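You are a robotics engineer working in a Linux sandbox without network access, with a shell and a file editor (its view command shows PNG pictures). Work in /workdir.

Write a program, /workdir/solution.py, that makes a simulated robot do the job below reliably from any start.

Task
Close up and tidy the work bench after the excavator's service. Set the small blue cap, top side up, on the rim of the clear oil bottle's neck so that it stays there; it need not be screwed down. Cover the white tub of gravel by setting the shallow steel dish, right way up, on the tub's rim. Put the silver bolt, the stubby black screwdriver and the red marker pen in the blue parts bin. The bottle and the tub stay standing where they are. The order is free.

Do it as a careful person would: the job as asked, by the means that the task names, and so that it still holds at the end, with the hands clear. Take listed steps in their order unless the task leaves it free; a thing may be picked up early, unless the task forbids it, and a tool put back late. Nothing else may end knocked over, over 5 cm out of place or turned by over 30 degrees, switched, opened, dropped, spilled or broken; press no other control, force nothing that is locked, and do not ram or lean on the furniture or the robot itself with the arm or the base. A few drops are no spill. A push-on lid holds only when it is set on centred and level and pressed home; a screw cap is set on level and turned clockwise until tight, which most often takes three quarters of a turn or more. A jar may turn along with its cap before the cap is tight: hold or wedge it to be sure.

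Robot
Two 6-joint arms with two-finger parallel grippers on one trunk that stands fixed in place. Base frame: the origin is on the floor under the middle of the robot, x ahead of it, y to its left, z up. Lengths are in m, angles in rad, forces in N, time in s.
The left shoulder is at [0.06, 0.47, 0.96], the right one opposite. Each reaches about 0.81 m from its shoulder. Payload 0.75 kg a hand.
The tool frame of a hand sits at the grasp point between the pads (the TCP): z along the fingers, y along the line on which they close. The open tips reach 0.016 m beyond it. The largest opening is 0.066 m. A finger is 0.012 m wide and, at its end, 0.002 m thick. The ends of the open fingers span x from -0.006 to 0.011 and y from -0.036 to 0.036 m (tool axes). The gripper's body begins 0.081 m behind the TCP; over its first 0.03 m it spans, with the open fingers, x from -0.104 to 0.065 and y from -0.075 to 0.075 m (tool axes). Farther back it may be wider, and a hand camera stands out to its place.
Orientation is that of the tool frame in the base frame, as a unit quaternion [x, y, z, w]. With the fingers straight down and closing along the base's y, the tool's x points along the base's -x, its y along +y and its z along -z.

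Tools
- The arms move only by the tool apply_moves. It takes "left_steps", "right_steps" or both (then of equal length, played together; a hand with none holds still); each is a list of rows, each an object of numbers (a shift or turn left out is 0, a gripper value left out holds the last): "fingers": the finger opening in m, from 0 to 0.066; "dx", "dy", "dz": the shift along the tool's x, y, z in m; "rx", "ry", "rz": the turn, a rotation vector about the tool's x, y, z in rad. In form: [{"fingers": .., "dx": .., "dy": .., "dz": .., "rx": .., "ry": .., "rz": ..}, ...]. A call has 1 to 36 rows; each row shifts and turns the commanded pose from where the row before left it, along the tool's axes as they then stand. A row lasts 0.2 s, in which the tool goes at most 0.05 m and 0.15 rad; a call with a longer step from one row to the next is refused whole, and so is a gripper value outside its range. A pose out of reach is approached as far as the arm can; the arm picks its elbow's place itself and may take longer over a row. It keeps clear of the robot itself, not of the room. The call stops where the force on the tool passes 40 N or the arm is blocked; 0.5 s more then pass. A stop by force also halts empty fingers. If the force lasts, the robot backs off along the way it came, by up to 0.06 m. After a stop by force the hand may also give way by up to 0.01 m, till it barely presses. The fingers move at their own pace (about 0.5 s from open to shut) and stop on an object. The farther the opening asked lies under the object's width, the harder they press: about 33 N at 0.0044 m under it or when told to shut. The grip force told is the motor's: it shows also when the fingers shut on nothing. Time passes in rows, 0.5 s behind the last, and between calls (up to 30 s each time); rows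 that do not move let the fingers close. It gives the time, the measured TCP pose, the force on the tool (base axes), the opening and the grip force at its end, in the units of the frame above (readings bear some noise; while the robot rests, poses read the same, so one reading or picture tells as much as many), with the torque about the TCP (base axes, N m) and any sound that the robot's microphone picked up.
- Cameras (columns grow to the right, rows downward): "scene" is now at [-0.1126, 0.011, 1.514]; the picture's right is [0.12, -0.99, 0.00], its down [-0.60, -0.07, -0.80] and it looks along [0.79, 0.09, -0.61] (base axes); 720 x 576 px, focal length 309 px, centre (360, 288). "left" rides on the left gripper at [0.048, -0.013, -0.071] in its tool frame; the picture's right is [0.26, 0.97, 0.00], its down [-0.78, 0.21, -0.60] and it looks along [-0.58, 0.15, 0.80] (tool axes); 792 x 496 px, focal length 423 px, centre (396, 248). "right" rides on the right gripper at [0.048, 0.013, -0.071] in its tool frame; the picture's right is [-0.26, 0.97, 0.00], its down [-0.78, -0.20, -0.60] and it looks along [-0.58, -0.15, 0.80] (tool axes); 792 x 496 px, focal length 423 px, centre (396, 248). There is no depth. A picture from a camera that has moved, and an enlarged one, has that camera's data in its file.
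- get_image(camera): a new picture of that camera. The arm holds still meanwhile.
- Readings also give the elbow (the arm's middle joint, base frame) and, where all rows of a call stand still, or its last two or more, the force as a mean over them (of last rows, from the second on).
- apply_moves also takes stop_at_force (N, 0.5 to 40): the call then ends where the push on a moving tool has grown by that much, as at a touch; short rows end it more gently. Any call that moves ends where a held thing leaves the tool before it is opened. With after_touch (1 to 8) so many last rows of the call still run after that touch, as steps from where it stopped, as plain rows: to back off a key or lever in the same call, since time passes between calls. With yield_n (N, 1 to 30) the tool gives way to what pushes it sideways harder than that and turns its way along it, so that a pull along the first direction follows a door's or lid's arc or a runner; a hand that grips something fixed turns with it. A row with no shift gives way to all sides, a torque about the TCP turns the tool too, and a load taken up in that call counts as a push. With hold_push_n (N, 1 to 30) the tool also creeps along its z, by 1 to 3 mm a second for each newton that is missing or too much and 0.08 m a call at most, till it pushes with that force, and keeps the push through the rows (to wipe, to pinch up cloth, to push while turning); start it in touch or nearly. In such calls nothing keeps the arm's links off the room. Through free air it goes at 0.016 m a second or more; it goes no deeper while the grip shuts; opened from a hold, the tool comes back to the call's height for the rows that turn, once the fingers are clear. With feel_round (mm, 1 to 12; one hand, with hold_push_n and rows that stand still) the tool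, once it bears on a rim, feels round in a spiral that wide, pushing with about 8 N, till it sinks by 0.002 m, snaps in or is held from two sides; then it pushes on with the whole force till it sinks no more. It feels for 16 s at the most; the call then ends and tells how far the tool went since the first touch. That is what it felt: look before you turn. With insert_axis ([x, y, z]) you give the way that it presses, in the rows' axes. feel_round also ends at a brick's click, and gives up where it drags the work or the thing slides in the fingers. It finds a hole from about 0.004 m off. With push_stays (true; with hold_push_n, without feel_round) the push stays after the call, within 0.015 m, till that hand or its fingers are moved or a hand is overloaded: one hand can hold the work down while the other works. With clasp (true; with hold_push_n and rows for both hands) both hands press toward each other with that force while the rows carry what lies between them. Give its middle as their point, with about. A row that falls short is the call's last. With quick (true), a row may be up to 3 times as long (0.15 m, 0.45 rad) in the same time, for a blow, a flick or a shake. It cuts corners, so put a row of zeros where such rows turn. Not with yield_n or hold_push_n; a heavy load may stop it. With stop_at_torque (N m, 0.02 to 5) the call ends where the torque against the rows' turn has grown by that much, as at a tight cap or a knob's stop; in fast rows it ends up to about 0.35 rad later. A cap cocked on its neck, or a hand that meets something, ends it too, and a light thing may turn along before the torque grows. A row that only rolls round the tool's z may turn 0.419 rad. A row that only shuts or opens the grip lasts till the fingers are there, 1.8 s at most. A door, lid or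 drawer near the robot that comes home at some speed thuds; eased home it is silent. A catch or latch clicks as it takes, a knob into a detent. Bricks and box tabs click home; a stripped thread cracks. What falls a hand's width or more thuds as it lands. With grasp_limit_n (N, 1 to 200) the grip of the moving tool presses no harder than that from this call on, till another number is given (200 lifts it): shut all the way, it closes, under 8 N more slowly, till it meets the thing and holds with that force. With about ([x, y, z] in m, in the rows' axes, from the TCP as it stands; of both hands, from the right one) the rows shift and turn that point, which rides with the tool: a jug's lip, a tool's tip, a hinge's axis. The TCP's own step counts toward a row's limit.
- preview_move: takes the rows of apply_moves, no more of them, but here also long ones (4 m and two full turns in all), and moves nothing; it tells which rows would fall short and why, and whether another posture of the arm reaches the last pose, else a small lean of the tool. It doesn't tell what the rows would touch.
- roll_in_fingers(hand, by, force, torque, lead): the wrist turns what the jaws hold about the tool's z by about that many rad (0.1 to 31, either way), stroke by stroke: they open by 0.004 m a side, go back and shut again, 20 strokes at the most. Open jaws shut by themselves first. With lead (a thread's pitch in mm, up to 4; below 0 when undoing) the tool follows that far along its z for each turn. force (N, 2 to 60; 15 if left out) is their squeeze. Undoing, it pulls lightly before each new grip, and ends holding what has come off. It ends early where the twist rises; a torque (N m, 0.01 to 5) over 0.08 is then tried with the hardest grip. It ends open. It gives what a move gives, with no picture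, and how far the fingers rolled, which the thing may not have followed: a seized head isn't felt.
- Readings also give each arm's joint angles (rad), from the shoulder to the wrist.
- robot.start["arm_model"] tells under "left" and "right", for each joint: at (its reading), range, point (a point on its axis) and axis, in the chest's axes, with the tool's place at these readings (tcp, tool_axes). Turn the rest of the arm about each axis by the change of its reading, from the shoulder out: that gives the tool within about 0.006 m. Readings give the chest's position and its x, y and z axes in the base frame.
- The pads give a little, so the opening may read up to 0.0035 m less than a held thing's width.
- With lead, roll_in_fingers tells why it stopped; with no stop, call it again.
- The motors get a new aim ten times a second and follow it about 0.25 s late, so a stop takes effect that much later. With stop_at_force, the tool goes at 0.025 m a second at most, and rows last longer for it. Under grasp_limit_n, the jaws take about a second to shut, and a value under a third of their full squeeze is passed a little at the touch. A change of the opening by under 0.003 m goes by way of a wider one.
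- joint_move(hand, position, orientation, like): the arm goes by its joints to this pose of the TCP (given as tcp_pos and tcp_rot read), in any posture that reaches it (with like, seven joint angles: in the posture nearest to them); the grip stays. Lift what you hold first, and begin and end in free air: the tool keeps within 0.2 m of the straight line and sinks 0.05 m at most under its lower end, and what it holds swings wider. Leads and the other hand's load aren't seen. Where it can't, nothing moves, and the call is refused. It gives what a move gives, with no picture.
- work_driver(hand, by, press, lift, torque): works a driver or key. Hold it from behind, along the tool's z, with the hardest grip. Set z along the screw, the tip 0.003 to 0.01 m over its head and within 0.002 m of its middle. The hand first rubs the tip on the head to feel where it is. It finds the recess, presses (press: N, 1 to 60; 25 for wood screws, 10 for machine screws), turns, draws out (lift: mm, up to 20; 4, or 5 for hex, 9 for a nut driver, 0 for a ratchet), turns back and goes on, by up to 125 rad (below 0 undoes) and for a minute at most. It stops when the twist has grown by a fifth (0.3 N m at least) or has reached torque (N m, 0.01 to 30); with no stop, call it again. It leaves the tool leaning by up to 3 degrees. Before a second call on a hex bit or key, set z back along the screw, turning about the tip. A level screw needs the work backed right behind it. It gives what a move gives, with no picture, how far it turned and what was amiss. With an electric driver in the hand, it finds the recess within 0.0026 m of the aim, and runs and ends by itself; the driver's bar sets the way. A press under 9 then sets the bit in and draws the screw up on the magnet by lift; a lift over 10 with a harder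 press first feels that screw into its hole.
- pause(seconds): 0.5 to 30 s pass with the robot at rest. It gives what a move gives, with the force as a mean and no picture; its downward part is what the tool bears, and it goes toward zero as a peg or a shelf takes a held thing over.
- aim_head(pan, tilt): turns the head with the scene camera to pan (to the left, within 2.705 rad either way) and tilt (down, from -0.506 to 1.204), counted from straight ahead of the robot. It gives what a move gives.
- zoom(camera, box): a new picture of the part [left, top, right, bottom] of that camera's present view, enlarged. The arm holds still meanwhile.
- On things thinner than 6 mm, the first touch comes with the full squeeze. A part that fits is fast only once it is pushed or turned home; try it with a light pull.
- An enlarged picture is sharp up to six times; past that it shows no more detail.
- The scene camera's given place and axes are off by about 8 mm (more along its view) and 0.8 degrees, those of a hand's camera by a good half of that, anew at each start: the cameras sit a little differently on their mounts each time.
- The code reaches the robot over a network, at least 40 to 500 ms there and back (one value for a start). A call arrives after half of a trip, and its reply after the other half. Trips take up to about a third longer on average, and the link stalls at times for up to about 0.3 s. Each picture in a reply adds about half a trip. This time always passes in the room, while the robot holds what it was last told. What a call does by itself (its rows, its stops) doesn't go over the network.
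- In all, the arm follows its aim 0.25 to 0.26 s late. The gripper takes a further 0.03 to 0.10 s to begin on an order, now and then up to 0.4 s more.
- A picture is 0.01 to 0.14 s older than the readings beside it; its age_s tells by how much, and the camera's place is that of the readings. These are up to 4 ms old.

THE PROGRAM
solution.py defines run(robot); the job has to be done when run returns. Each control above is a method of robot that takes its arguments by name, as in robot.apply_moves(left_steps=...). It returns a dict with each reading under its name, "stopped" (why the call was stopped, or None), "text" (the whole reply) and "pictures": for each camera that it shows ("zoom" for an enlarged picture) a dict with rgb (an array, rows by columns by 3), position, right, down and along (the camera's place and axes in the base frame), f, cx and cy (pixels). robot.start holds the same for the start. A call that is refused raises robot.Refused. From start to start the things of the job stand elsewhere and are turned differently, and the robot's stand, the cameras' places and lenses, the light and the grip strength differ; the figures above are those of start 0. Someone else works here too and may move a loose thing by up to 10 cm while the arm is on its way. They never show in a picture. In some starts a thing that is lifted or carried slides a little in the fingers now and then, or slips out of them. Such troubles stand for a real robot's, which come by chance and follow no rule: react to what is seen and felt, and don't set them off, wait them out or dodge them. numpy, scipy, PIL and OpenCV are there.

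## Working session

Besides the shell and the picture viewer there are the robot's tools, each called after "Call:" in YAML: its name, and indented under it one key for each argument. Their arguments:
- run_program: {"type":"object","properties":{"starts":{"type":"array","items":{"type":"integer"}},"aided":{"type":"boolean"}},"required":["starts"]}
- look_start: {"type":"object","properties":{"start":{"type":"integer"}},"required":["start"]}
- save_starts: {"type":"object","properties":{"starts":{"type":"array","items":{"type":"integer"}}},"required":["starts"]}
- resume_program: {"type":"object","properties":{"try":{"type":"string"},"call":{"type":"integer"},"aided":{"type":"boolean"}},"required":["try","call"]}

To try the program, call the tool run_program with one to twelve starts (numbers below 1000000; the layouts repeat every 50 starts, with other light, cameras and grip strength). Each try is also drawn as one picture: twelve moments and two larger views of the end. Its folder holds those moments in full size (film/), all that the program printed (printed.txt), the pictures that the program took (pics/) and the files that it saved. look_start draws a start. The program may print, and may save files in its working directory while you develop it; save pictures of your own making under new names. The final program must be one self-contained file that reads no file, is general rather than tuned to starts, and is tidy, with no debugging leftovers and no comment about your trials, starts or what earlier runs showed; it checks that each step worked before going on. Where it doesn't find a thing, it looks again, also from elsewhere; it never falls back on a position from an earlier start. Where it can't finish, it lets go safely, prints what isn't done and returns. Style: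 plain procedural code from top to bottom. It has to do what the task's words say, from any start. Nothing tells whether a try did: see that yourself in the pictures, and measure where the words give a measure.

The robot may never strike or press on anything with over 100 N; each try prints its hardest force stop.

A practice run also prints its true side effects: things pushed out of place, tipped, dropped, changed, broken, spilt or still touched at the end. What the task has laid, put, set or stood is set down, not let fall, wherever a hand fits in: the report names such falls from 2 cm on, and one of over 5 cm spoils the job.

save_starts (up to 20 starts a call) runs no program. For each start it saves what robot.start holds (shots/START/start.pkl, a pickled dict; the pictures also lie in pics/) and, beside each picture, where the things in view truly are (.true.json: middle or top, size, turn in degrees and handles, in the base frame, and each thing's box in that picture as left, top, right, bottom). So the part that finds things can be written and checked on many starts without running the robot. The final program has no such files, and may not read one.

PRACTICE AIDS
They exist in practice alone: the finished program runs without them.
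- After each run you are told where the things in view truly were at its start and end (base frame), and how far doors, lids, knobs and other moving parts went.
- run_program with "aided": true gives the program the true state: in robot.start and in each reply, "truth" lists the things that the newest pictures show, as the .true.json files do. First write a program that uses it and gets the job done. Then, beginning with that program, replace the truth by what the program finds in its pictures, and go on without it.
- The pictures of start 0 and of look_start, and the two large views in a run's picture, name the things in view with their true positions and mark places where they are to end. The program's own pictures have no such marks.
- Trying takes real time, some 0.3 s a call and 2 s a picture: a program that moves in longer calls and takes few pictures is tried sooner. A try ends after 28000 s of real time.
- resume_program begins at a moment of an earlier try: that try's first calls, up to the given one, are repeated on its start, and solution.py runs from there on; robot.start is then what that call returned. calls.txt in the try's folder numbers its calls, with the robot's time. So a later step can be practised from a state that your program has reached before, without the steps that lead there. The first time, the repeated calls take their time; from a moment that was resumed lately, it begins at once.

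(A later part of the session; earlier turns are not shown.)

```bash
cd /workdir; cat parts/p0_head.py parts/p1_arm.py parts/p2_cam.py
```

```text
"""Close up and tidy the work bench: cap on the bottle, dish on the tub, small parts in the bin."""
import itertools
from types import SimpleNamespace

import cv2
import numpy as np
from scipy.ndimage import gaussian_filter1d
from scipy.optimize import least_squares, minimize
from scipy.spatial.transform import Rotation

HANDS = ("left", "right")
BENCH_Z = 0.9
UP = np.array([0.0, 0.0, 1.0])


class Trouble(Exception):
    """A step that did not work and has to be tried anew."""


# ---------------------------------------------------------------- geometry

def turn(axis, angle):
    """Rotation matrices about the x, y or z axis (0, 1 or 2)."""
    c, s = np.cos(angle), np.sin(angle)
    i, j = (axis + 1) % 3, (axis + 2) % 3
    m = np.zeros(np.shape(c) + (3, 3))
    m[..., axis, axis] = 1
    m[..., i, i], m[..., i, j], m[..., j, i], m[..., j, j] = c, -s, s, c
    return m


def rotation(vector):
    return Rotation.from_rotvec(vector).as_matrix()


def rotation_vector(matrix):
    return Rotation.from_matrix(matrix).as_rotvec()


def frame(position, axes):
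    """Poses as 4 x 4 matrices."""
    position, axes = np.asarray(position, float), np.asarray(axes, float)
    pose = np.zeros(np.broadcast_shapes(position.shape[:-1], axes.shape[:-2]) + (4, 4))
    pose[..., :3, :3], pose[..., :3, 3], pose[..., 3, 3] = axes, position, 1
    return pose


def shifted(pose, offset):
    return frame(pose[..., :3, 3] + offset, pose[..., :3, :3])


def carry(pose, points):
    """Points given in a pose's axes, in the base frame."""
    return points @ np.swapaxes(pose[..., :3, :3], -1, -2) + pose[..., None, :3, 3]


def length(vectors):
    return np.linalg.norm(vectors, axis=-1)


def unit(vectors):
    return vectors / np.maximum(length(vectors), 1e-9)[..., None]


def excess(value):
    return np.maximum(value, 0)


def heading(angle):
    return np.stack([np.cos(angle), np.sin(angle), np.zeros(np.shape(angle))], -1)


def grid(*values):
    """All combinations of the values, one flat array for each argument."""
    return [a.ravel() for a in np.meshgrid(*values, indexing="ij")]


def block(xs, ys, zs):
    """Points that fill a box; each argument is from, to and count."""
    return np.stack(grid(*(np.linspace(*span) for span in (xs, ys, zs))), -1)


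# ---------------------------------------------------------------- the arms

SHOULDER = {"left": np.array([0.06, 0.47, 0.96]), "right": np.array([0.06, -0.47, 0.96])}
UPPER_ARM, FOREARM, WRIST = np.array([0.06, 0.0, 0.3]), 0.3, 0.2
JOINT_LOW = np.array([-1.5, -1.2, 0.5, -1.9, 0.25, -2.95])
JOINT_HIGH = np.array([1.5, 1.12, 2.5, 1.9, 2.15, 2.95])
# With the elbow straighter than this, the joints' friction alone can read as enough force for a stop.
STRETCHED = 1.0
OPEN, EMPTY, SLACK, STILL = 0.066, 0.0012, 0.035, {"dx": 0.0}


def link_frames(hand, q):
    """Poses of upper arm, forearm, wrist housing and tool."""
    q = np.asarray(q)
    upper = turn(2, q[..., 0]) @ turn(1, q[..., 1])
    elbow = SHOULDER[hand] + upper @ UPPER_ARM
    fore = upper @ turn(1, q[..., 2] - np.pi / 2)
    wrist = elbow + fore[..., 0] * FOREARM
    housing = fore @ turn(0, q[..., 3])
    tool = housing @ turn(1, q[..., 4]) @ turn(0, q[..., 5]) @ turn(1, np.pi / 2)
    return (frame(SHOULDER[hand], upper), frame(elbow, fore), frame(wrist, housing),
            frame(wrist + tool[..., 2] * WRIST, tool))


def tool_at(hand, q):
    return link_frames(hand, q)[3]


def solve_joints(hand, pose):
    """Joint angles for tool poses, elbow up."""
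    axes = pose[..., :3, :3]
    wrist = pose[..., :3, 3] - axes[..., 2] * WRIST - SHOULDER[hand]
    upper, bend = length(UPPER_ARM), np.arctan2(UPPER_ARM[0], UPPER_ARM[2])
    cosine = (length(wrist) ** 2 - upper ** 2 - FOREARM ** 2) / (2 * upper * FOREARM)
    elbow = np.arccos(np.clip(cosine, -1, 1))
    rise = (np.arctan2(wrist[..., 2], length(wrist[..., :2]))
            + np.arctan2(FOREARM * np.sin(elbow), upper + FOREARM * np.cos(elbow)))
    waist = np.arctan2(wrist[..., 1], wrist[..., 0])
    fore = turn(2, waist) @ turn(1, elbow - rise)
    m = np.swapaxes(fore, -1, -2) @ axes @ turn(1, -np.pi / 2)
    return np.stack([waist, np.pi / 2 - bend - rise, elbow + bend,
                     np.arctan2(m[..., 1, 0], -m[..., 2, 0]),
                     np.arccos(np.clip(m[..., 0, 0], -1, 1)),
                     np.arctan2(m[..., 0, 1], m[..., 0, 2])], -1)


def joints_for(hand, pose):
    """Joint angles for tool poses; NaN where the arm does not get there."""
    q = solve_joints(hand, pose)
    return np.where(((q > JOINT_LOW) & (q < JOINT_HIGH)).all(-1)[..., None], q, np.nan)


def bearing(hand, point):
    """Direction of a point as seen from the shoulder."""
    away = np.asarray(point)[..., :2] - SHOULDER[hand][:2]
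    return np.arctan2(away[..., 1], away[..., 0])


def pointing(direction, lean, roll):
    """Tool axes: fingers down, leaning out toward a direction, rolled about themselves."""
    return turn(2, direction) @ turn(1, np.pi - lean) @ turn(2, roll)


def arm_errors(hand, calibration):
    """How an arm's foot is displaced, and how far its joints lie from their readings."""
    numbers = calibration[ARM_PART[hand]]
    tilt = rotation(numbers[15:18])
    return frame(SHOULDER[hand] + numbers[12:15] - tilt @ SHOULDER[hand], tilt), numbers[:6]


def tool_for_reading(hand, reading, calibration):
    foot, offsets = arm_errors(hand, calibration)
    return foot @ tool_at(hand, reading + offsets)


def reading_for(S, hand, q):
    foot, offsets = arm_errors(hand, S.calibration)
    return solve_joints(hand, np.linalg.inv(foot) @ tool_at(hand, q)) - offsets


def read_joints(S, hand):
    axes = Rotation.from_quat(S.reply[hand + "_tcp_rot"]).as_matrix()
    return solve_joints(hand, frame(S.reply[hand + "_tcp_pos"], axes))


def true_tool(S, hand):
    return tool_for_reading(hand, read_joints(S, hand), S.calibration)


def true_joints(S, hand):
    """The posture in which a faultless arm would hold its tool as this one does."""
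    return solve_joints(hand, true_tool(S, hand))


def finger_gap(S, hand):
    return S.reply[hand + "_finger_gap"]


def trailing(hand, q):
    """Reading minus aim of each joint after a move up and after a move down its scale."""
    reach = [(pose[:3, 3] - SHOULDER[hand]) @ heading(q[0]) for pose in link_frames(hand, q)]
    shoulder = max(np.dot(reach, [0, 0.047, 0.052, 0.026]), 0.009)
    return (-np.array([0.003, 0.002, 0.010, 0.003, 0.003, 0.003]),
            np.array([0.003, shoulder, 0.008, 0.003, 0.007, 0.003]))


def tool_rows(hand, aims, pace):
    """Rows of apply_moves that take the tool through these joint angles."""
    aims = np.array(aims)
    poses = tool_at(hand, aims)
    steps = np.linalg.inv(poses[:-1]) @ poses[1:]
    effort = np.maximum(length(steps[:, :3, 3]) / 0.044, length(rotation_vector(steps[:, :3, :3])) / 0.13)
    effort = np.r_[0, np.cumsum(effort / pace + 1e-6)]
    marks = np.linspace(0, effort[-1], int(effort[-1]) + 2)
    poses = tool_at(hand, np.stack([np.interp(marks, effort, joint) for joint in aims.T], -1))
    steps = np.linalg.inv(poses[:-1]) @ poses[1:]
    rows = np.c_[steps[:, :3, 3], rotation_vector(steps[:, :3, :3])]
    return [dict(zip(("dx", "dy", "dz", "rx", "ry", "rz"), map(float, row))) for row in rows]


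def send(S, hand, rows):
    """Play some rows; tells whether all of them ran."""
    for first in range(0, len(rows), 36):
        try:
            S.reply = S.robot.apply_moves(**{hand + "_steps": rows[first:first + 36]})
        except S.robot.Refused as refusal:
            raise Trouble(f"a move of the {hand} arm was refused: {refusal}") from refusal
        if S.reply["stopped"]:
            S.lag[hand] = np.mean(trailing(hand, read_joints(S, hand)), 0)
            if "force" in S.reply["stopped"] and read_joints(S, hand)[2] < STRETCHED:
                return False
            raise Trouble(f"the {hand} arm was {S.reply['stopped']}")
    return True


def follow(S, hand, q, pace):
    """Move to true joint angles, aiming ahead by what each joint will trail."""
    here, q = read_joints(S, hand), reading_for(S, hand, q)
    lag = np.where(np.abs(q - here) < 0.002, S.lag[hand], np.where(q > here, *trailing(hand, q)))
    shares = np.linspace(0, 1, int(np.abs(q - here).max() / 0.05) + 2)[1:, None]
    aims = np.r_[[here - S.lag[hand]], here + shares * (q - here) - lag]
    if send(S, hand, tool_rows(hand, aims, pace) + [STILL]):
        here = read_joints(S, hand)
        S.lag[hand] = np.clip(here - aims[-1], *trailing(hand, here))


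def nudge(S, hand, change):
    """Change the joints' aims a little, as they stand."""
    aim = read_joints(S, hand) - S.lag[hand]
    if send(S, hand, tool_rows(hand, [aim, aim + change], 0.1) + [STILL]):
        S.lag[hand] = read_joints(S, hand) - aim - change


def miss(S, hand, q):
    """Distance of the fingertips and the gripper's body from where these joints put them."""
    points = np.array([[0, 0, 0.01], [0.03, 0, 0], [0, 0.03, -0.03]])
    return length(carry(true_tool(S, hand), points) - carry(tool_at(hand, q), points)).max()


def raised(q, angle):
    """Postures with the shoulder lifted."""
    return q - np.multiply.outer(angle, [0, 1, 0, 0, 0, 0])


def at_height(hand, q, height):
    """Postures whose shoulder is turned till the tool stands at a height."""
    for _ in range(3):
        tool = tool_at(hand, q)[..., :3, 3]
        q = raised(q, (height - tool[..., 2]) / length(tool[..., :2] - SHOULDER[hand][:2]))
    return q


def move_to(S, hand, q, pace, tolerance=0.02):
    """Go to a posture and make sure that the arm has got there."""
    for allowed in (0.004, tolerance):
        if miss(S, hand, q) > allowed:
            follow(S, hand, q, pace)
    if miss(S, hand, q) > tolerance + 0.008:
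        raise Trouble(f"something holds the {hand} arm up")


def take_aim(S, hand, target, point, tolerance):
    """Turn the light wrist till lowering the shoulder alone will bring a point of the tool to its place."""
    def error(q):
        return (carry(tool_at(hand, at_height(hand, q, target[2, 3])), point[None]) - carry(target, point[None]))[..., 0, :2]

    for _ in range(5):
        q = true_joints(S, hand)
        if length(error(q)) < tolerance:
            break
        slopes = (error(q + 0.001 * np.eye(6)[3:5]) - error(q)) / 0.001
        q[3:5] -= np.linalg.solve(slopes @ slopes.T + 0.03 ** 2 * np.eye(2), slopes @ error(q))
        follow(S, hand, q, pace=0.5)


def lower(S, hand, height, press):
    """Lower the tool by the shoulder alone, to a height or till it bears on something; gives how far it stays above."""
    above, lost = true_tool(S, hand)[2, 3] - height, 0
    while above > 0.0007 and lost < press:
        q, step = true_joints(S, hand), np.clip(0.5 * above, 0.002, 0.006)
        nudge(S, hand, at_height(hand, q, height + above - step) - q)
        before, above = above, true_tool(S, hand)[2, 3] - height
        lost = excess(lost + step - (before - above))
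    return above


def descend(S, hand, target, height, point):
    """Line up over a pose of the tool, and come down toward it by the shoulder alone."""
    move_to(S, hand, at_height(hand, solve_joints(hand, target), true_tool(S, hand)[2, 3]), 0.4, 0.01)
    take_aim(S, hand, target, point, 0.002)
    move_to(S, hand, at_height(hand, true_joints(S, hand), target[2, 3] + height), 0.4, 0.012)


def hover(S, hand, target, point):
    """Come to rest just above a pose of the tool, on the way down to it."""
    descend(S, hand, target, 0.02, point)
    lower(S, hand, target[2, 3] + 0.008, 0.012)
    take_aim(S, hand, target, point, 0.0012)


def lifted(hand, q, height):
    """A posture with the tool higher: straight up, or by the shoulder where that would stretch the arm."""
    pose = shifted(tool_at(hand, q), height * UP)
    straight = joints_for(hand, pose)
    return straight if straight[2] > STRETCHED else at_height(hand, q, pose[2, 3])


def lift(S, hand, height):
    move_to(S, hand, lifted(hand, true_joints(S, hand), height), 0.4, 0.015)


def set_fingers(S, hand, opening):
    if abs(finger_gap(S, hand) - opening) > 0.002:
        send(S, hand, [{"fingers": float(opening)}, STILL, STILL])


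# ---------------------------------------------------------------- cameras and their calibration

MOUNT = {"left": frame([0.048, -0.0127, -0.071], rotation([-0.5436, -0.4189, 1.2644])),
         "right": frame([0.048, 0.0127, -0.071], rotation([-0.4482, -0.5828, 1.7590]))}
# The calibration holds shift and turn of the scene camera, then for each arm the offsets
# of its joints, shift and turn of its camera, and shift and turn of its foot.
ARM_PART = {"left": slice(6, 24), "right": slice(24, 42)}
CALIBRATION_SPREAD = np.array([0.008] * 3 + [0.014] * 3 + 2 * (
    [0.01, 0.01, 0.015, 0.04, 0.04, 0.05] + [0.004] * 3 + [0.007] * 3 + [0.004, 0.003, 0.002, 0.006, 0.006, 0.001]))
FINGER_CORNER = np.array([0.0083, 0.001, 0.016])
FINGER = np.array([[-0.0025, 0, 0.016], [0.0085, 0, 0.016], [-0.0025, 0.0012, 0.016], [0.0085, 0.0012, 0.016],
                   [-0.021, 0.005, -0.06], [0.025, 0.006, -0.06], [-0.021, 0.032, -0.06], [0.025, 0.032, -0.06]])
KNUCKLE = np.array([[x, y, z] for y in (0.006, 0.028)
                    for x, z in ((0, -0.037), (0.02, -0.037), (0.026, -0.044), (0.029, -0.052), (0.029, -0.06))])
CELL = 0.001
MAP_CORNER, MAP_SHAPE = np.array([0.95, 0.85]), (780, 1700)


def camera_of(picture):
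    axes = np.stack([picture["right"], picture["down"], picture["along"]], 1)
    return SimpleNamespace(pose=frame(picture["position"], Rotation.from_matrix(axes).as_matrix()),
                           f=picture["f"], centre=np.array([picture["cx"], picture["cy"]]) - 0.5)


def project(camera, points):
    local = (points - camera.pose[:3, 3]) @ camera.pose[:3, :3]
    return camera.centre + camera.f * local[..., :2] / np.maximum(local[..., 2:], 0.005)


def on_level(camera, pixels, height=BENCH_Z):
    """Where the rays of these pixels meet a level plane."""
    rays = (np.asarray(pixels) - camera.centre) / camera.f @ camera.pose[:3, :2].T + camera.pose[:3, 2]
    return camera.pose[:3, 3] + rays * (height - camera.pose[2, 3]) / np.minimum(rays[..., 2:], -1e-3)


def mount_of(hand, calibration):
    numbers = calibration[ARM_PART[hand]]
    return frame(MOUNT[hand][:3, 3] + numbers[6:9], rotation(numbers[9:12]) @ MOUNT[hand][:3, :3])


def true_camera(S, shot, calibration=None):
    """The camera of a shot, corrected by the calibration."""
    calibration = S.calibration if calibration is None else calibration
    pose = shot.given.pose
    if shot.hand is None:
        pose = frame(pose[:3, 3] + calibration[:3], rotation(calibration[3:6]) @ pose[:3, :3])
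    else:
        pose = tool_for_reading(shot.hand, shot.q, calibration) @ shot.rest @ mount_of(shot.hand, calibration)
    return SimpleNamespace(pose=pose, f=shot.given.f, centre=shot.given.centre)


def scene_shot(S, lefts=(0, 180, 360, 540), tops=(144, 288)):
    """Enlarged scene pictures, by default of the whole bench, joined into one."""
    rows = [[S.robot.zoom(camera="scene", box=[left, top, left + 180, top + 144])["pictures"]["zoom"]
             for left in lefts] for top in tops]
    rgb = np.vstack([np.hstack([picture["rgb"] for picture in row]) for row in rows])
    return SimpleNamespace(hand=None, given=camera_of(rows[0][0]), rgb=rgb, seen=np.ones(rgb.shape[:2], bool))


def hand_shot(S, hand):
    picture = S.robot.get_image(camera=hand)["pictures"][hand]
    given, q = camera_of(picture), read_joints(S, hand)
    rest = np.linalg.inv(tool_at(hand, q)) @ given.pose @ np.linalg.inv(MOUNT[hand])
    return SimpleNamespace(hand=hand, given=given, rgb=picture["rgb"], seen=~finger_mask(S, hand), q=q, rest=rest,
                           gap=finger_gap(S, hand))


def tool_camera(S, hand, calibration=None):
    """A hand's camera in the axes of its own tool."""
    camera = camera_of(S.robot.start["pictures"][hand])
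    camera.pose = mount_of(hand, S.calibration if calibration is None else calibration)
    return camera


def finger_points(points, side, gap):
    return (points + [0, gap / 2, 0]) * [1, side, 1]


def outline_mask(camera, points, shape, margin=0):
    """The pixels that a convex body covers."""
    hull = cv2.convexHull(np.clip(project(camera, points), -2e4, 2e4).astype(np.float32))
    mask = cv2.fillConvexPoly(np.zeros(shape, np.uint8), np.round(hull).astype(np.int32), 1)
    if margin:
        cv2.polylines(mask, [np.round(hull).astype(np.int32)], True, 1, 2 * margin)
    return mask > 0


def finger_mask(S, hand):
    camera, shape = tool_camera(S, hand), S.robot.start["pictures"][hand]["rgb"].shape[:2]
    return np.any([outline_mask(camera, finger_points(part, side, finger_gap(S, hand)), shape, 4)
                   for side in (-1, 1) for part in (FINGER, KNUCKLE)], 0)


def fingertip_pixels(S, shots):
    """The outer corners of the open fingertips: what stays dark in all the shots."""
    camera, gap = tool_camera(S, shots[0].hand), shots[0].gap
    light = blur(np.max([shot.rgb.max(2) for shot in shots], 0), 0.7)
    found = []
    for side in (-1, 1):
        tip, beyond = project(camera, finger_points(FINGER_CORNER + [[0, 0, 0], [0.002, -0.0005, 0.002]], side, gap))
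        rows, columns = np.mgrid[:light.shape[0], :light.shape[1]]
        near = np.hypot(columns - tip[0], rows - tip[1]) < 90
        dark = morph(light < np.percentile(light[near], [5, 80]).mean(), cv2.MORPH_OPEN, 3)
        labels = cv2.connectedComponents(dark.astype(np.uint8))[1]
        finger = near & dark & (labels == np.bincount(labels[near & dark]).argmax())
        pixels = np.c_[columns[finger], rows[finger]]
        ahead = pixels @ unit(beyond - tip)
        found.append(pixels[ahead > ahead.max() - 1].mean(0))
    return SimpleNamespace(shot=shots[0], pixels=np.array(found))


def cell_points(view, cells):
    """Bench points of a top view's cells (column, row)."""
    cells = np.asarray(cells, float)
    return np.concatenate([view.corner - cells[..., ::-1] * CELL, np.full(cells.shape[:-1] + (1,), BENCH_Z)], -1)


def top_view(S, shot):
    """A shot redrawn on the bench's plane, with far things at the top."""
    camera = true_camera(S, shot)
    rows, columns = np.nonzero(shot.seen[::8, ::8])
    points = on_level(camera, 8 * np.c_[columns, rows])[:, :2]
    reach = 2.2 * (camera.pose[2, 3] - BENCH_Z)
    points = np.clip(points, camera.pose[:2, 3] - reach, camera.pose[:2, 3] + reach)
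    cells = np.clip((MAP_CORNER - points) / CELL, 0, MAP_SHAPE).astype(int)
    first = np.minimum(cells.min(0), np.array(MAP_SHAPE) - 16)
    size = np.maximum(cells.max(0) - first, 16)
    view = SimpleNamespace(shot=shot, camera=camera, first=first, corner=MAP_CORNER - first * CELL)
    points = cell_points(view, np.stack(np.meshgrid(np.arange(size[1]), np.arange(size[0])), -1))
    pixels = project(camera, points).astype(np.float32)
    view.rgb = cv2.remap(shot.rgb, pixels, None, cv2.INTER_LINEAR).astype(np.float32)
    view.seen = cv2.remap(shot.seen.astype(np.uint8) * 255, pixels, None, cv2.INTER_LINEAR) == 255
    view.seen &= length(points[..., :2] - camera.pose[:2, 3]) < reach
    return view


def blur(image, sigma):
    return cv2.GaussianBlur(image.astype(np.float32), (0, 0), sigma)


def masked_blur(image, mask, sigma):
    return blur(image * mask, sigma) / np.maximum(blur(mask, sigma), 1e-3)


def morph(mask, operation, size):
    kernel = cv2.getStructuringElement(cv2.MORPH_ELLIPSE, (size, size))
    return cv2.morphologyEx(mask.astype(np.uint8), operation, kernel) > 0


def tones(rgb):
    """Brightness, blue against red and green against both, on a log scale."""
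    red, green, blue = np.moveaxis(np.log(rgb + 4.0), -1, 0)
    return np.stack([(red + green + blue) / 3, blue - red, green - (red + blue) / 2], -1)


def bench_grain(view):
    """The mottling of the bare bench top in a view, and where the bench is bare."""
    tone = tones(blur(view.rgb, 1.0))
    light = blur(tone[..., 0], 1.5)
    smooth = view.seen & (np.hypot(*np.gradient(light)) < 0.02)
    greyish = smooth & (light > np.log(55)) & (np.abs(tone[..., 1] - 0.17) < 0.28)
    if greyish.sum() < 2000:
        return np.zeros_like(light), np.zeros_like(smooth)
    bare = smooth & (np.abs(tone - np.median(tone[greyish], 0)) < [0.4, 0.08, 0.04]).all(-1)
    bare = morph(morph(bare, cv2.MORPH_ERODE, 7), cv2.MORPH_OPEN, 15)
    grain = masked_blur(tone[..., 0], bare, 1.2) - masked_blur(tone[..., 0], bare, 5)
    grain = (grain - masked_blur(grain, bare, 5)) * bare
    return grain / np.sqrt(masked_blur(grain ** 2, bare, 12) + 0.002 ** 2), bare


def on_map(view, values):
    (top, left), (rows, columns) = view.first, values.shape
    whole = np.zeros(MAP_SHAPE, values.dtype)
    whole[top:top + rows, left:left + columns] = values
    return whole


def draw_map(S):
    """From the scene picture: the bench's mottling, which hand pictures are matched to, its extent and what is bare."""
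    view = top_view(S, S.scene)
    grain, bare = (on_map(view, values) for values in bench_grain(view))
    labels = cv2.connectedComponents(bare.astype(np.uint8))[1]
    top = bare & (np.bincount(labels.ravel())[labels] > 4000)
    bench = cv2.fillConvexPoly(np.zeros(MAP_SHAPE, np.uint8), cv2.convexHull(cv2.findNonZero(top.astype(np.uint8))), 1)
    S.map = SimpleNamespace(grain=grain, bare=bare, bench=morph(bench, cv2.MORPH_DILATE, 15), corner=MAP_CORNER, camera=view.camera)


def map_value(values, points):
    rows, columns = np.moveaxis(np.clip((MAP_CORNER - points[..., :2]) / CELL, 0, np.subtract(MAP_SHAPE, 1)).astype(int), -1, 0)
    return values[rows, columns]


def match_grain(S, view, reach):
    """Patches of bench that a hand's view shares with the map: cells in the map, here and there."""
    half, found = 22, []
    grain, bare = bench_grain(view)
    padded = np.pad(S.map.grain, reach)
    step = int(np.clip(np.sqrt(bare.sum() / 120), 10, 40))
    for row, column in zip(*grid(*(np.arange(half, size - half, step) for size in bare.shape))):
        window = np.s_[row - half:row + half + 1, column - half:column + half + 1]
        patch, weight = grain[window], bare[window].astype(np.float32)
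        if weight.mean() < 0.65:
            continue
        top, left = view.first + (row - half, column - half)
        area = padded[top:top + 2 * (half + reach) + 1, left:left + 2 * (half + reach) + 1]
        energy = np.maximum(cv2.matchTemplate(area ** 2, weight, cv2.TM_CCORR), 0.4 * weight.sum())
        fit = cv2.matchTemplate(area, patch, cv2.TM_CCORR) / np.sqrt(energy * (patch ** 2).sum() + 1e-6)
        _, best, _, (i, j) = cv2.minMaxLoc(fit)
        if best > 0.4 and 0 < min(i, j) and max(i, j) < 2 * reach:
            here = np.array([left, top]) + half
            slip = np.array([i + peak_offset(*fit[j, i - 1:i + 2]), j + peak_offset(*fit[j - 1:j + 2, i])]) - reach
            found.append((here, here + slip))
    return np.array(found).reshape(-1, 2, 2)


def peak_offset(before, peak, after):
    return (before - after) / np.minimum(2 * (before + after - 2 * peak), -1e-9)


def tie_to_map(S, shot, reach):
    """Pixels of a hand's shot and of the scene picture that show the same spots of the bench."""
    view = top_view(S, shot)
    pairs = match_grain(S, view, reach)
    if len(pairs) < 8:
        return None
    here, there = pairs[:, 0].astype(np.float32), pairs[:, 1].astype(np.float32)
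    _, agree = cv2.estimateAffine2D(here, there, ransacReprojThreshold=1.0 + reach / 20, maxIters=3000)
    keep = np.flatnonzero(agree) if agree is not None else []
    if len(keep) < max(8, 0.25 * len(pairs)):
        return None
    keep = keep[np.linspace(0, len(keep) - 1, min(len(keep), 40)).astype(int)]
    return SimpleNamespace(shot=shot, pixels=project(view.camera, cell_points(S.map, here[keep])),
                           scene_pixels=project(S.map.camera, cell_points(S.map, there[keep])))


def calibration_misfit(calibration, S):
    scene = true_camera(S, S.scene, calibration)
    misfit = [calibration / CALIBRATION_SPREAD]
    for tie in S.ties:
        seen = on_level(true_camera(S, tie.shot, calibration), tie.pixels)
        misfit.append((seen - on_level(scene, tie.scene_pixels))[:, :2].ravel() / 0.002)
    for tips in S.fingertips:
        corners = np.array([finger_points(FINGER_CORNER, side, tips.shot.gap) for side in (-1, 1)])
        misfit.append((project(tool_camera(S, tips.shot.hand, calibration), corners) - tips.pixels).ravel())
    return np.concatenate(misfit)


def refit_calibration(S):
    S.calibration = least_squares(calibration_misfit, S.calibration, args=(S,), loss="soft_l1",
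                                  x_scale=CALIBRATION_SPREAD, max_nfev=6).x
```

```bash
cd /workdir; cat parts/p5_plan.py
```

```text
# ---------------------------------------------------------------- planning

# Points on the undersides of gripper and arm.
GRIPPER = np.concatenate([
    block((-0.018, 0.018, 2), (-0.075, 0.075, 19), (-0.076, -0.076, 1)),
    block((-0.006, 0.006, 2), (-0.075, 0.075, 7), (-0.076, -0.076, 1)),
    block((-0.024, 0.024, 2), (-0.075, 0.075, 7), (-0.098, -0.098, 1)),
    block((-0.047, 0, 6), (-0.024, 0.024, 4), (0, 0, 1)) @ turn(1, 0.436).T + [-0.061, 0, -0.114],
    block((-0.115, -0.045, 3), (-0.024, 0.024, 3), (-0.118, -0.118, 1)),
    block((-0.028, 0.028, 2), (-0.032, 0.032, 2), (-0.11, -0.22, 8))])
CAMERA_BODY = block((-0.012, 0.016, 4), (-0.01, 0.01, 3), (0.002, -0.016, 2))
FOREARM_BODY = block((-0.04, 0.32, 19), (-0.042, 0.042, 3), (-0.04, -0.04, 1))
FINGER_EDGES = np.concatenate([FINGER[:4] + share * (FINGER[4:] - FINGER[:4]) for share in np.linspace(0, 1.2, 7)]
                              + [KNUCKLE[3::5]])
NO_LOAD = np.zeros((0, 3))
# How things are gripped: the fingers' opening before and on the thing, height of the fingertips, turn round
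# the thing, span along it, distance from its axis, slope of the gripped wall, the hand's bank and its most pitch.
GRIP_FIELDS = ("opening", "width", "tips", "round", "along", "radius", "slope", "bank", "pitch")
GRIPS = {name: SimpleNamespace(**dict(zip(GRIP_FIELDS, row))) for name, row in {
    "cap": (0.052, (0.028, 0.036), 0.0025, np.pi, (0, 0), 0, 0, 0, -0.25),
    "dish": (0.04, (0.0012, 0.008), 0.016, np.pi, (0, 0), 0.0675, 0.33, 0, 0.85),
    "marker": (0.034, (0.012, 0.021), 0.001, 0.3, (-0.02, 0.02), 0, 0, 0.36, 0.85),
    "screwdriver": (0.05, (0.024, 0.039), 0.002, 0.3, (-0.028, -0.018), 0, 0, 0.42, 0.85),
    "bolt": (0.026, (0.005, 0.02), 0.0005, 0.45, (-0.008, 0.002), 0, 0, 0.33, 0.85)}.items()}
# From how far, and at what slant, a hand's camera looks at each goal.
LOOKS = {"bin": (0.32, 0.0), "tub": (0.25, 0.5), "bottle": (0.17, 0.6)}
# Margins round the things, and what it costs to come within each.
MARGINS, MARGIN_COSTS = np.array([0.004, 0.007, 0.011, 0.017, 0.026]), np.array([30, 12, 2.5, 1, 0.5])
FLOOR_CORNER, FLOOR_CELL, FLOOR_SHAPE = np.array([0.1, -0.85]), 0.002, (450, 850)
BLOCKED, LIFT, MOST_FALL = 45.0, 0.04, 0.042


def height_map(things, bench=True):
    """For each cell of the bench and each margin, the height under which a point is within that margin."""
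    heights = np.zeros(FLOOR_SHAPE + MARGINS.shape, np.float32) + np.float32(BENCH_Z + MARGINS if bench else 0)
    for name, pose in things.items():
        first = np.clip((pose[:2, 3] - 0.17 - FLOOR_CORNER) / FLOOR_CELL, 0, np.subtract(FLOOR_SHAPE, 170)).astype(int)
        points = FLOOR_CORNER + (first + np.moveaxis(np.mgrid[:170, :170], 0, -1) + 0.5) * FLOOR_CELL
        window = heights[first[0]:first[0] + 170, first[1]:first[1] + 170]
        for prism in PRISMS[name]:
            near = beside(prism, pose, points)[..., None] < MARGINS
            window[:] = np.maximum(window, near * (pose[2, 3] + prism[5] + MARGINS))
    return heights


def free_space(things, touching=()):
    """Height maps for the arm, and for fingers and load, which may come near what is named in touching."""
    rest = {name: pose for name, pose in things.items() if name not in touching}
    return SimpleNamespace(arm=height_map(things), fingers=height_map(rest, "bench" not in touching))


def headroom(heights, points):
    """How far sets of points stay above a height map, for each margin."""
    rows, columns = (np.clip((points[..., k] - np.float32(FLOOR_CORNER[k])) / FLOOR_CELL, 0, FLOOR_SHAPE[k] - 1).astype(np.int32)
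                     for k in (0, 1))
    under = heights.reshape(-1, len(MARGINS)).take(np.moveaxis(rows * FLOOR_SHAPE[1] + columns, -1, 0), 0)
    return (np.moveaxis(points[..., 2], -1, 0)[..., None] - under).min(0)


def crowding(space, hand, ways, gap, load=NO_LOAD):
    """Cost of how near an arm comes to things in ways (rows of postures), with a load's points in its tool's axes."""
    _, fore, _, tool = (pose.astype(np.float32) for pose in link_frames(hand, np.nan_to_num(ways)))
    fingers = np.concatenate([finger_points(FINGER_EDGES, side, gap) for side in (-1, 1)])
    body = np.r_[GRIPPER, CAMERA_BODY + MOUNT[hand][:3, 3]]
    parts = [(space.arm, fore, FOREARM_BODY), (space.arm, tool, body), (space.fingers, tool, fingers)]
    if load.size:
        parts.append((space.fingers, tool, load[..., None, :, :]))
    room = np.min([headroom(heights, carry(pose, np.float32(points))) for heights, pose, points in parts], 0).min(-2)
    return np.clip(-room / 0.004, 0, 1) @ MARGIN_COSTS + 1000 * excess(-room[..., 0]) + 0 * ways.sum((-2, -1))


def awkwardness(hand, q):
    """Cost of postures: near a joint's limit, stretched, with the wrist far rolled or the hand far tilted."""
    room = np.minimum(q - JOINT_LOW, JOINT_HIGH - q)
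    return ((2 * excess(1 - room / 0.3) ** 2).sum(-1) + 0.3 * q[..., 3] ** 2 + 0.03 * q[..., 5] ** 2
            + 6 * excess(STRETCHED - q[..., 2]) ** 2 + 2.4 * (1 + tool_at(hand, q)[..., 2, 2]))


def grip_box(name):
    grip = GRIPS[name]
    return [-1, -1, -0.85, -1, grip.along[0]], [1, 1, grip.pitch, 1, grip.along[1]]


def grip_poses(name, numbers):
    """Tool poses in a thing's axes before and after the fingers shut, and what they cost.

    The numbers are the turn round the thing, side, pitch, bank and place along it."""
    grip, (angle, side, pitch, bank, along) = GRIPS[name], numbers.T
    angle = grip.round * (np.sign(angle) * excess(3 * np.abs(angle) - 2) if name in RODS else angle)
    bank = grip.bank * np.sign(bank) * excess(2 * np.abs(bank) - 1)
    axes = turn(0, bank - grip.slope) @ turn(2, np.where(side > 0, np.pi, 0)) @ turn(1, np.pi + pitch)
    tips = np.concatenate([finger_points(FINGER[:2], s, 0 if grip.slope else grip.opening) for s in (-1, 1)])
    pad = np.stack(np.broadcast_arrays(0, grip.radius, grip.tips - ((tips - PAD) @ axes[:, 2].T).min(0)), -1)
    square, skew = frame(pad - axes @ PAD, axes), angle * (name in RODS)
    return (standing(along, 0, angle, 0) @ square, standing(along, 0, angle - skew, 0) @ square,
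            12 * np.abs(skew) + 4 * np.abs(bank) + 15 * bank ** 2)


def arc(hand, tool, heights):
    """Postures at some heights over poses of the tool, from where the shoulder alone brings it down."""
    return at_height(hand, joints_for(hand, tool)[..., None, :], tool[..., None, 2, 3] + heights)


def before_grip(hand, tool):
    """The posture from which the hand's camera has a last look at what is to be gripped."""
    offset = tool[..., :3, :3] @ [0.008, 0, -0.045]
    offset[..., 2] = np.maximum(offset[..., 2], LIFT)
    return joints_for(hand, shifted(tool, offset))


def grip_cost(space, hand, name, tool):
    ways = np.concatenate([arc(hand, tool, [0, 0.025]), before_grip(hand, tool)[:, None]], 1)
    return awkwardness(hand, ways).mean(1) + crowding(space, hand, ways, GRIPS[name].opening)


def goal_box(goal):
    """Range of x, y, turn, roll, tilt and gap over the seat, where a thing is set down."""
    if goal == "bin":
        return [-0.1, -0.06, -np.pi, -0.6, -0.8, 0.002], [0.1, 0.06, np.pi, 0.6, 0.8, 0.04]
    if goal == "bench":
        return [0.3, -0.55, -np.pi, 0, 0, 0], [0.66, 0.4, np.pi, 0, 0, 0]
    return [0, 0, -np.pi, 0, 0, 0], [0, 0, np.pi, 0, 0, 0]


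def goal_poses(S, name, goal, numbers):
    x, y, yaw, roll, tilt, gap = numbers.T
    axes = turn(1, tilt) @ turn(0, roll)
    poses = standing(x, y, yaw) @ frame([0, 0, 0], axes)
    if goal != "bench":
        poses = S.things[goal] @ poses
    poses[:, 2, 3] = SEAT_Z[goal] + gap - (surface_points(name) @ axes[:, 2].T).min(0)
    return poses


def fall_height(name, goal, poses):
    """How far a thing's middle sinks when it is let go."""
    middle = np.array([[np.mean(GRIPS[name].along), 0, AXIS_HEIGHT.get(name, 0)]])
    return carry(poses, middle)[..., 0, 2] - middle[0, 2] - SEAT_Z[goal]


def bare_room(S, name):
    """For each cell of the map, how far round it the bench is bare or covered by this thing alone."""
    shown = on_level(S.map.camera, project(S.map.camera, carry(S.sources[name], surface_points(name))))
    hull = cv2.convexHull(((MAP_CORNER - shown[:, :2]) / CELL)[:, ::-1].astype(np.int32))
    own = morph(cv2.fillConvexPoly(np.zeros(MAP_SHAPE, np.uint8), hull, 1), cv2.MORPH_DILATE, 31)
    bare = morph((S.map.bare | own) & S.map.bench, cv2.MORPH_CLOSE, 25)
    return cv2.distanceTransform(bare.astype(np.uint8), cv2.DIST_L2, 5) * CELL


def goal_space(S, name, goal):
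    space = free_space(others(S, name), ("bench",) if goal == "bin" else ("bench", goal))
    space.room = bare_room(S, name) if goal == "bench" else None
    return space


def goal_cost(S, space, hand, name, goal, holds, numbers):
    poses, opening = goal_poses(S, name, goal, numbers), GRIPS[name].opening
    tool, cost = poses @ holds, 0.5 * numbers[:, 3] ** 2 + numbers[:, 4] ** 2
    if goal == "bin":
        fall = fall_height(name, goal, poses)
        tips = carry(tool, np.concatenate([finger_points(FINGER[:2], side, opening) for side in (-1, 1)]))
        cost += (fall / 0.014) ** 2 + 400 * excess(fall - 0.015) + 3000 * excess(fall + 0.005 - MOST_FALL)
        cost += 3000 * excess(SEAT_Z[goal] + 0.002 - tips[..., 2].min(-1))
        inside = carry(np.linalg.inv(S.things[goal]), np.concatenate([tips, carry(poses, surface_points(name))], -2))
        cost += 20000 * excess(np.abs(inside[..., :2]) - BIN_INSIDE).max((-2, -1))
    if goal == "bench":
        room = map_value(space.room, poses[:, :3, 3]) - length(surface_points(name)[:, :2]).max()
        cost += 100 * excess(0.04 - room) + 3000 * excess(0.005 - room)
    ways = arc(hand, tool, [0, 0.035, 0.07, 0.105] if goal == "bin" else [0, LIFT])
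    load = carry(np.linalg.inv(holds), surface_points(name))
    return cost + awkwardness(hand, ways[:, 0]) + crowding(space, hand, ways, opening, load)


def plan_transfer(S, hand, name, goal, pick=True, then=None, like=None):
    """The best grip and place for taking a thing to a goal, from where another transfer may go on.

    The numbers searched are five for the grip, six for the place and the turn of the next grip."""
    here, there = free_space(S.things, ("bench", name, support(S, name))), goal_space(S, name, goal)

    def gripping(numbers):
        tools = [(here, hand, S.things[name] @ grip_poses(name, numbers[:, :5])[0])] if pick else []
        if then:
            lying = goal_poses(S, name, goal, numbers[:, 5:11]) @ standing(0, 0, numbers[:, 11], 0)
            tools.append((there, then.hand, lying @ then.grip))
        return tools

    def placing(numbers):
        _, holds, costs = grip_poses(name, numbers[:, :5])
        return costs + goal_cost(S, there, hand, name, goal, holds, numbers[:, 5:11])

    def cost(numbers):
        return placing(numbers) + sum(grip_cost(space, arm, name, tool) for space, arm, tool in gripping(numbers))

    free_turn = np.pi if then and name not in RODS else 0
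    low, high = (a + b + [c] for a, b, c in zip(grip_box(name), goal_box(goal), (-free_turn, free_turn)))
    tries = random_tries(low, high, 100000 if then else 40000)
    tools = goal_poses(S, name, goal, tries[:, 5:11]) @ grip_poses(name, tries[:, :5])[1]
    tries = tries[np.isfinite(joints_for(hand, tools).sum(1))]
    if len(tries):
        reached = sum((joints_for(arm, tool) + before_grip(arm, tool)).sum(1) for _, arm, tool in gripping(tries)) + tries[:, 0]
        tries = tries[np.isfinite(reached)][:12000 if goal in ("bin", "bench") else 2000]
    if len(tries) > 2000:
        tries = tries[np.argsort(placing(tries))[:2000]]
    if like:
        tries = np.r_[tries, [like.numbers]]
    numbers, total = search(cost, tries, low, high, 64 if goal == "bin" else 16)
    grips, holds, _ = grip_poses(name, numbers[None, :5])
    return SimpleNamespace(name=name, hand=hand, goal=goal, cost=total, grip=grips[0], hold=holds[0],
                           numbers=numbers, target=goal_poses(S, name, goal, numbers[None, 5:11])[0], then=then)


def choose_transfer(S, name):
    """Straight to the goal if that goes well, or else by way of a free spot on the bench."""
    goal = GOALS[name]
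    hands = sorted(HANDS, key=lambda hand: length(S.things[goal][:2, 3] - SHOULDER[hand][:2]))
    plans = [plan_transfer(S, hands[0], name, goal)]
    if plans[0].cost > (10 if goal == "bin" else 1):
        plans.append(plan_transfer(S, hands[1], name, goal))
    if min(plan.cost for plan in plans) > 12:
        ideal = plan_transfer(S, hands[0], name, goal, pick=False)
        plans.append(plan_transfer(S, hands[0], name, goal, like=ideal))
        detour = ideal.cost + 8 * (1 + S.detours[name])
        for hand in hands:
            if min(plan.cost for plan in plans) > detour:
                plans.append(plan_transfer(S, hand, name, "bench", then=ideal))
                plans[-1].cost += detour
    return min(plans, key=lambda plan: plan.cost)


def plan_placing(S, plan):
    """The best place at the goal for a thing as it now sits in the fingers."""
    space, (low, high) = goal_space(S, plan.name, plan.goal), goal_box(plan.goal)
    if plan.then:
        low, high = plan.numbers[5:11] - [0.02, 0.02, 0.1, 0, 0, 0], plan.numbers[5:11] + [0.02, 0.02, 0.1, 0, 0, 0]
    wide = plan.goal in ("bin", "bench") and not plan.then
    tries = np.r_[random_tries(low, high, 6000 if wide else 300), [np.clip(plan.numbers[5:11], low, high)]]

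    def cost(numbers):
        return goal_cost(S, space, plan.hand, plan.name, plan.goal, plan.hold, numbers) + 1 - np.cos(numbers[:, 2] - plan.numbers[7])

    numbers, total = search(cost, tries, low, high, 32 if wide else 4)
    if total > BLOCKED:
        raise Trouble(f"no way to set the {plan.name} down as it is held")
    plan.numbers[5:11], plan.target = numbers, goal_poses(S, plan.name, plan.goal, numbers[None])[0]


def plan_way(S, hand, goal):
    """Two postures by way of which an arm gets to a goal: one over its start, one over its end."""
    space, gap = free_space(S.things), finger_gap(S, hand)

    def passage(a, b, count):
        ways = a[..., None, :] + np.linspace(0, 1, count)[:, None] * (b - a)[..., None, :]
        travel = length(np.diff(tool_at(hand, ways)[..., :3, 3], axis=-2)).sum(-1)
        costs = crowding(space, hand, ways[..., None, :], gap, S.load)
        return travel * (1 + 10 * costs.mean(-1)) + 0.2 * excess(costs.max(-1) - costs[..., [0, -1]].max(-1))

    def over(q):
        higher = [q] + [lifted(hand, q, height) for height in (0.04, 0.08, 0.12, 0.16)]
        vias = raised(np.array(higher), np.array([0, 0.1, 0.2, 0.35, 0.55])[:, None]).reshape(-1, 6)
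        return vias[vias[:, 1] >= min(q[1], JOINT_LOW[1])]

    start = true_joints(S, hand)
    first, last = over(start), over(goal)
    costs = (passage(start, first, 12)[:, None] + passage(first[:, None], last, 24) + passage(goal, last, 12))
    i, j = np.unravel_index(costs.argmin(), costs.shape)
    return first[i], last[j]


def plan_look(S, hand, goal, like):
    """A posture much like another from which the hand's camera sees a goal past the fingers."""
    points = surface_points(goal)
    if goal == "bin":
        points = block((-0.11, 0.11, 5), (-0.07, 0.07, 3), (0, 0, 1))
    points = carry(S.things[goal], points[points[:, 2] > points[:, 2].max() - 0.03])
    space, screens = free_space(S.things), height_map(others(S, goal, *[name for name in GOALS if support(S, name) == goal]), False)
    camera, blind, (distance, slant) = tool_camera(S, hand), finger_mask(S, hand), LOOKS[goal]
    blind = morph(np.pad(blind, 300, constant_values=True), cv2.MORPH_DILATE, 21)
    depth = cv2.distanceTransform(blind.astype(np.uint8), cv2.DIST_L2, 3)

    def cost(q):
        tool = tool_at(hand, q)
        pixels = np.clip(project(camera, carry(np.linalg.inv(tool), points)) + 300, 0, np.subtract(depth.shape[::-1], 1)).astype(int)
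        covered = depth[pixels[..., 1], pixels[..., 0]]
        eye = (tool @ camera.pose)[:, :3, 3]
        rays = points[::3, None] + np.linspace(0.05, 0.8, 12)[:, None] * (eye[:, None, None] - points[::3, None])
        hidden, away = (headroom(screens, rays)[..., 0] < 0).mean(-1), eye - points.mean(0)
        return ((20 * np.minimum(covered / 20, 1) + covered / 20).mean(-1) + 15 * hidden
                + (np.log(length(away) / distance) / 0.15) ** 2 + ((np.arccos(unit(away)[:, 2]) - slant) / 0.2) ** 2
                + 3 * crowding(space, hand, q[:, None], finger_gap(S, hand)) + awkwardness(hand, q)
                + ((q - like) ** 2) @ [2, 1, 1, 1, 1, 1])

    low, high = np.maximum(like - 0.9, JOINT_LOW + 0.03), np.minimum(like + 0.9, JOINT_HIGH - 0.03)
    return search(cost, random_tries(low, high, 3000), low, high, 16)[0]
```

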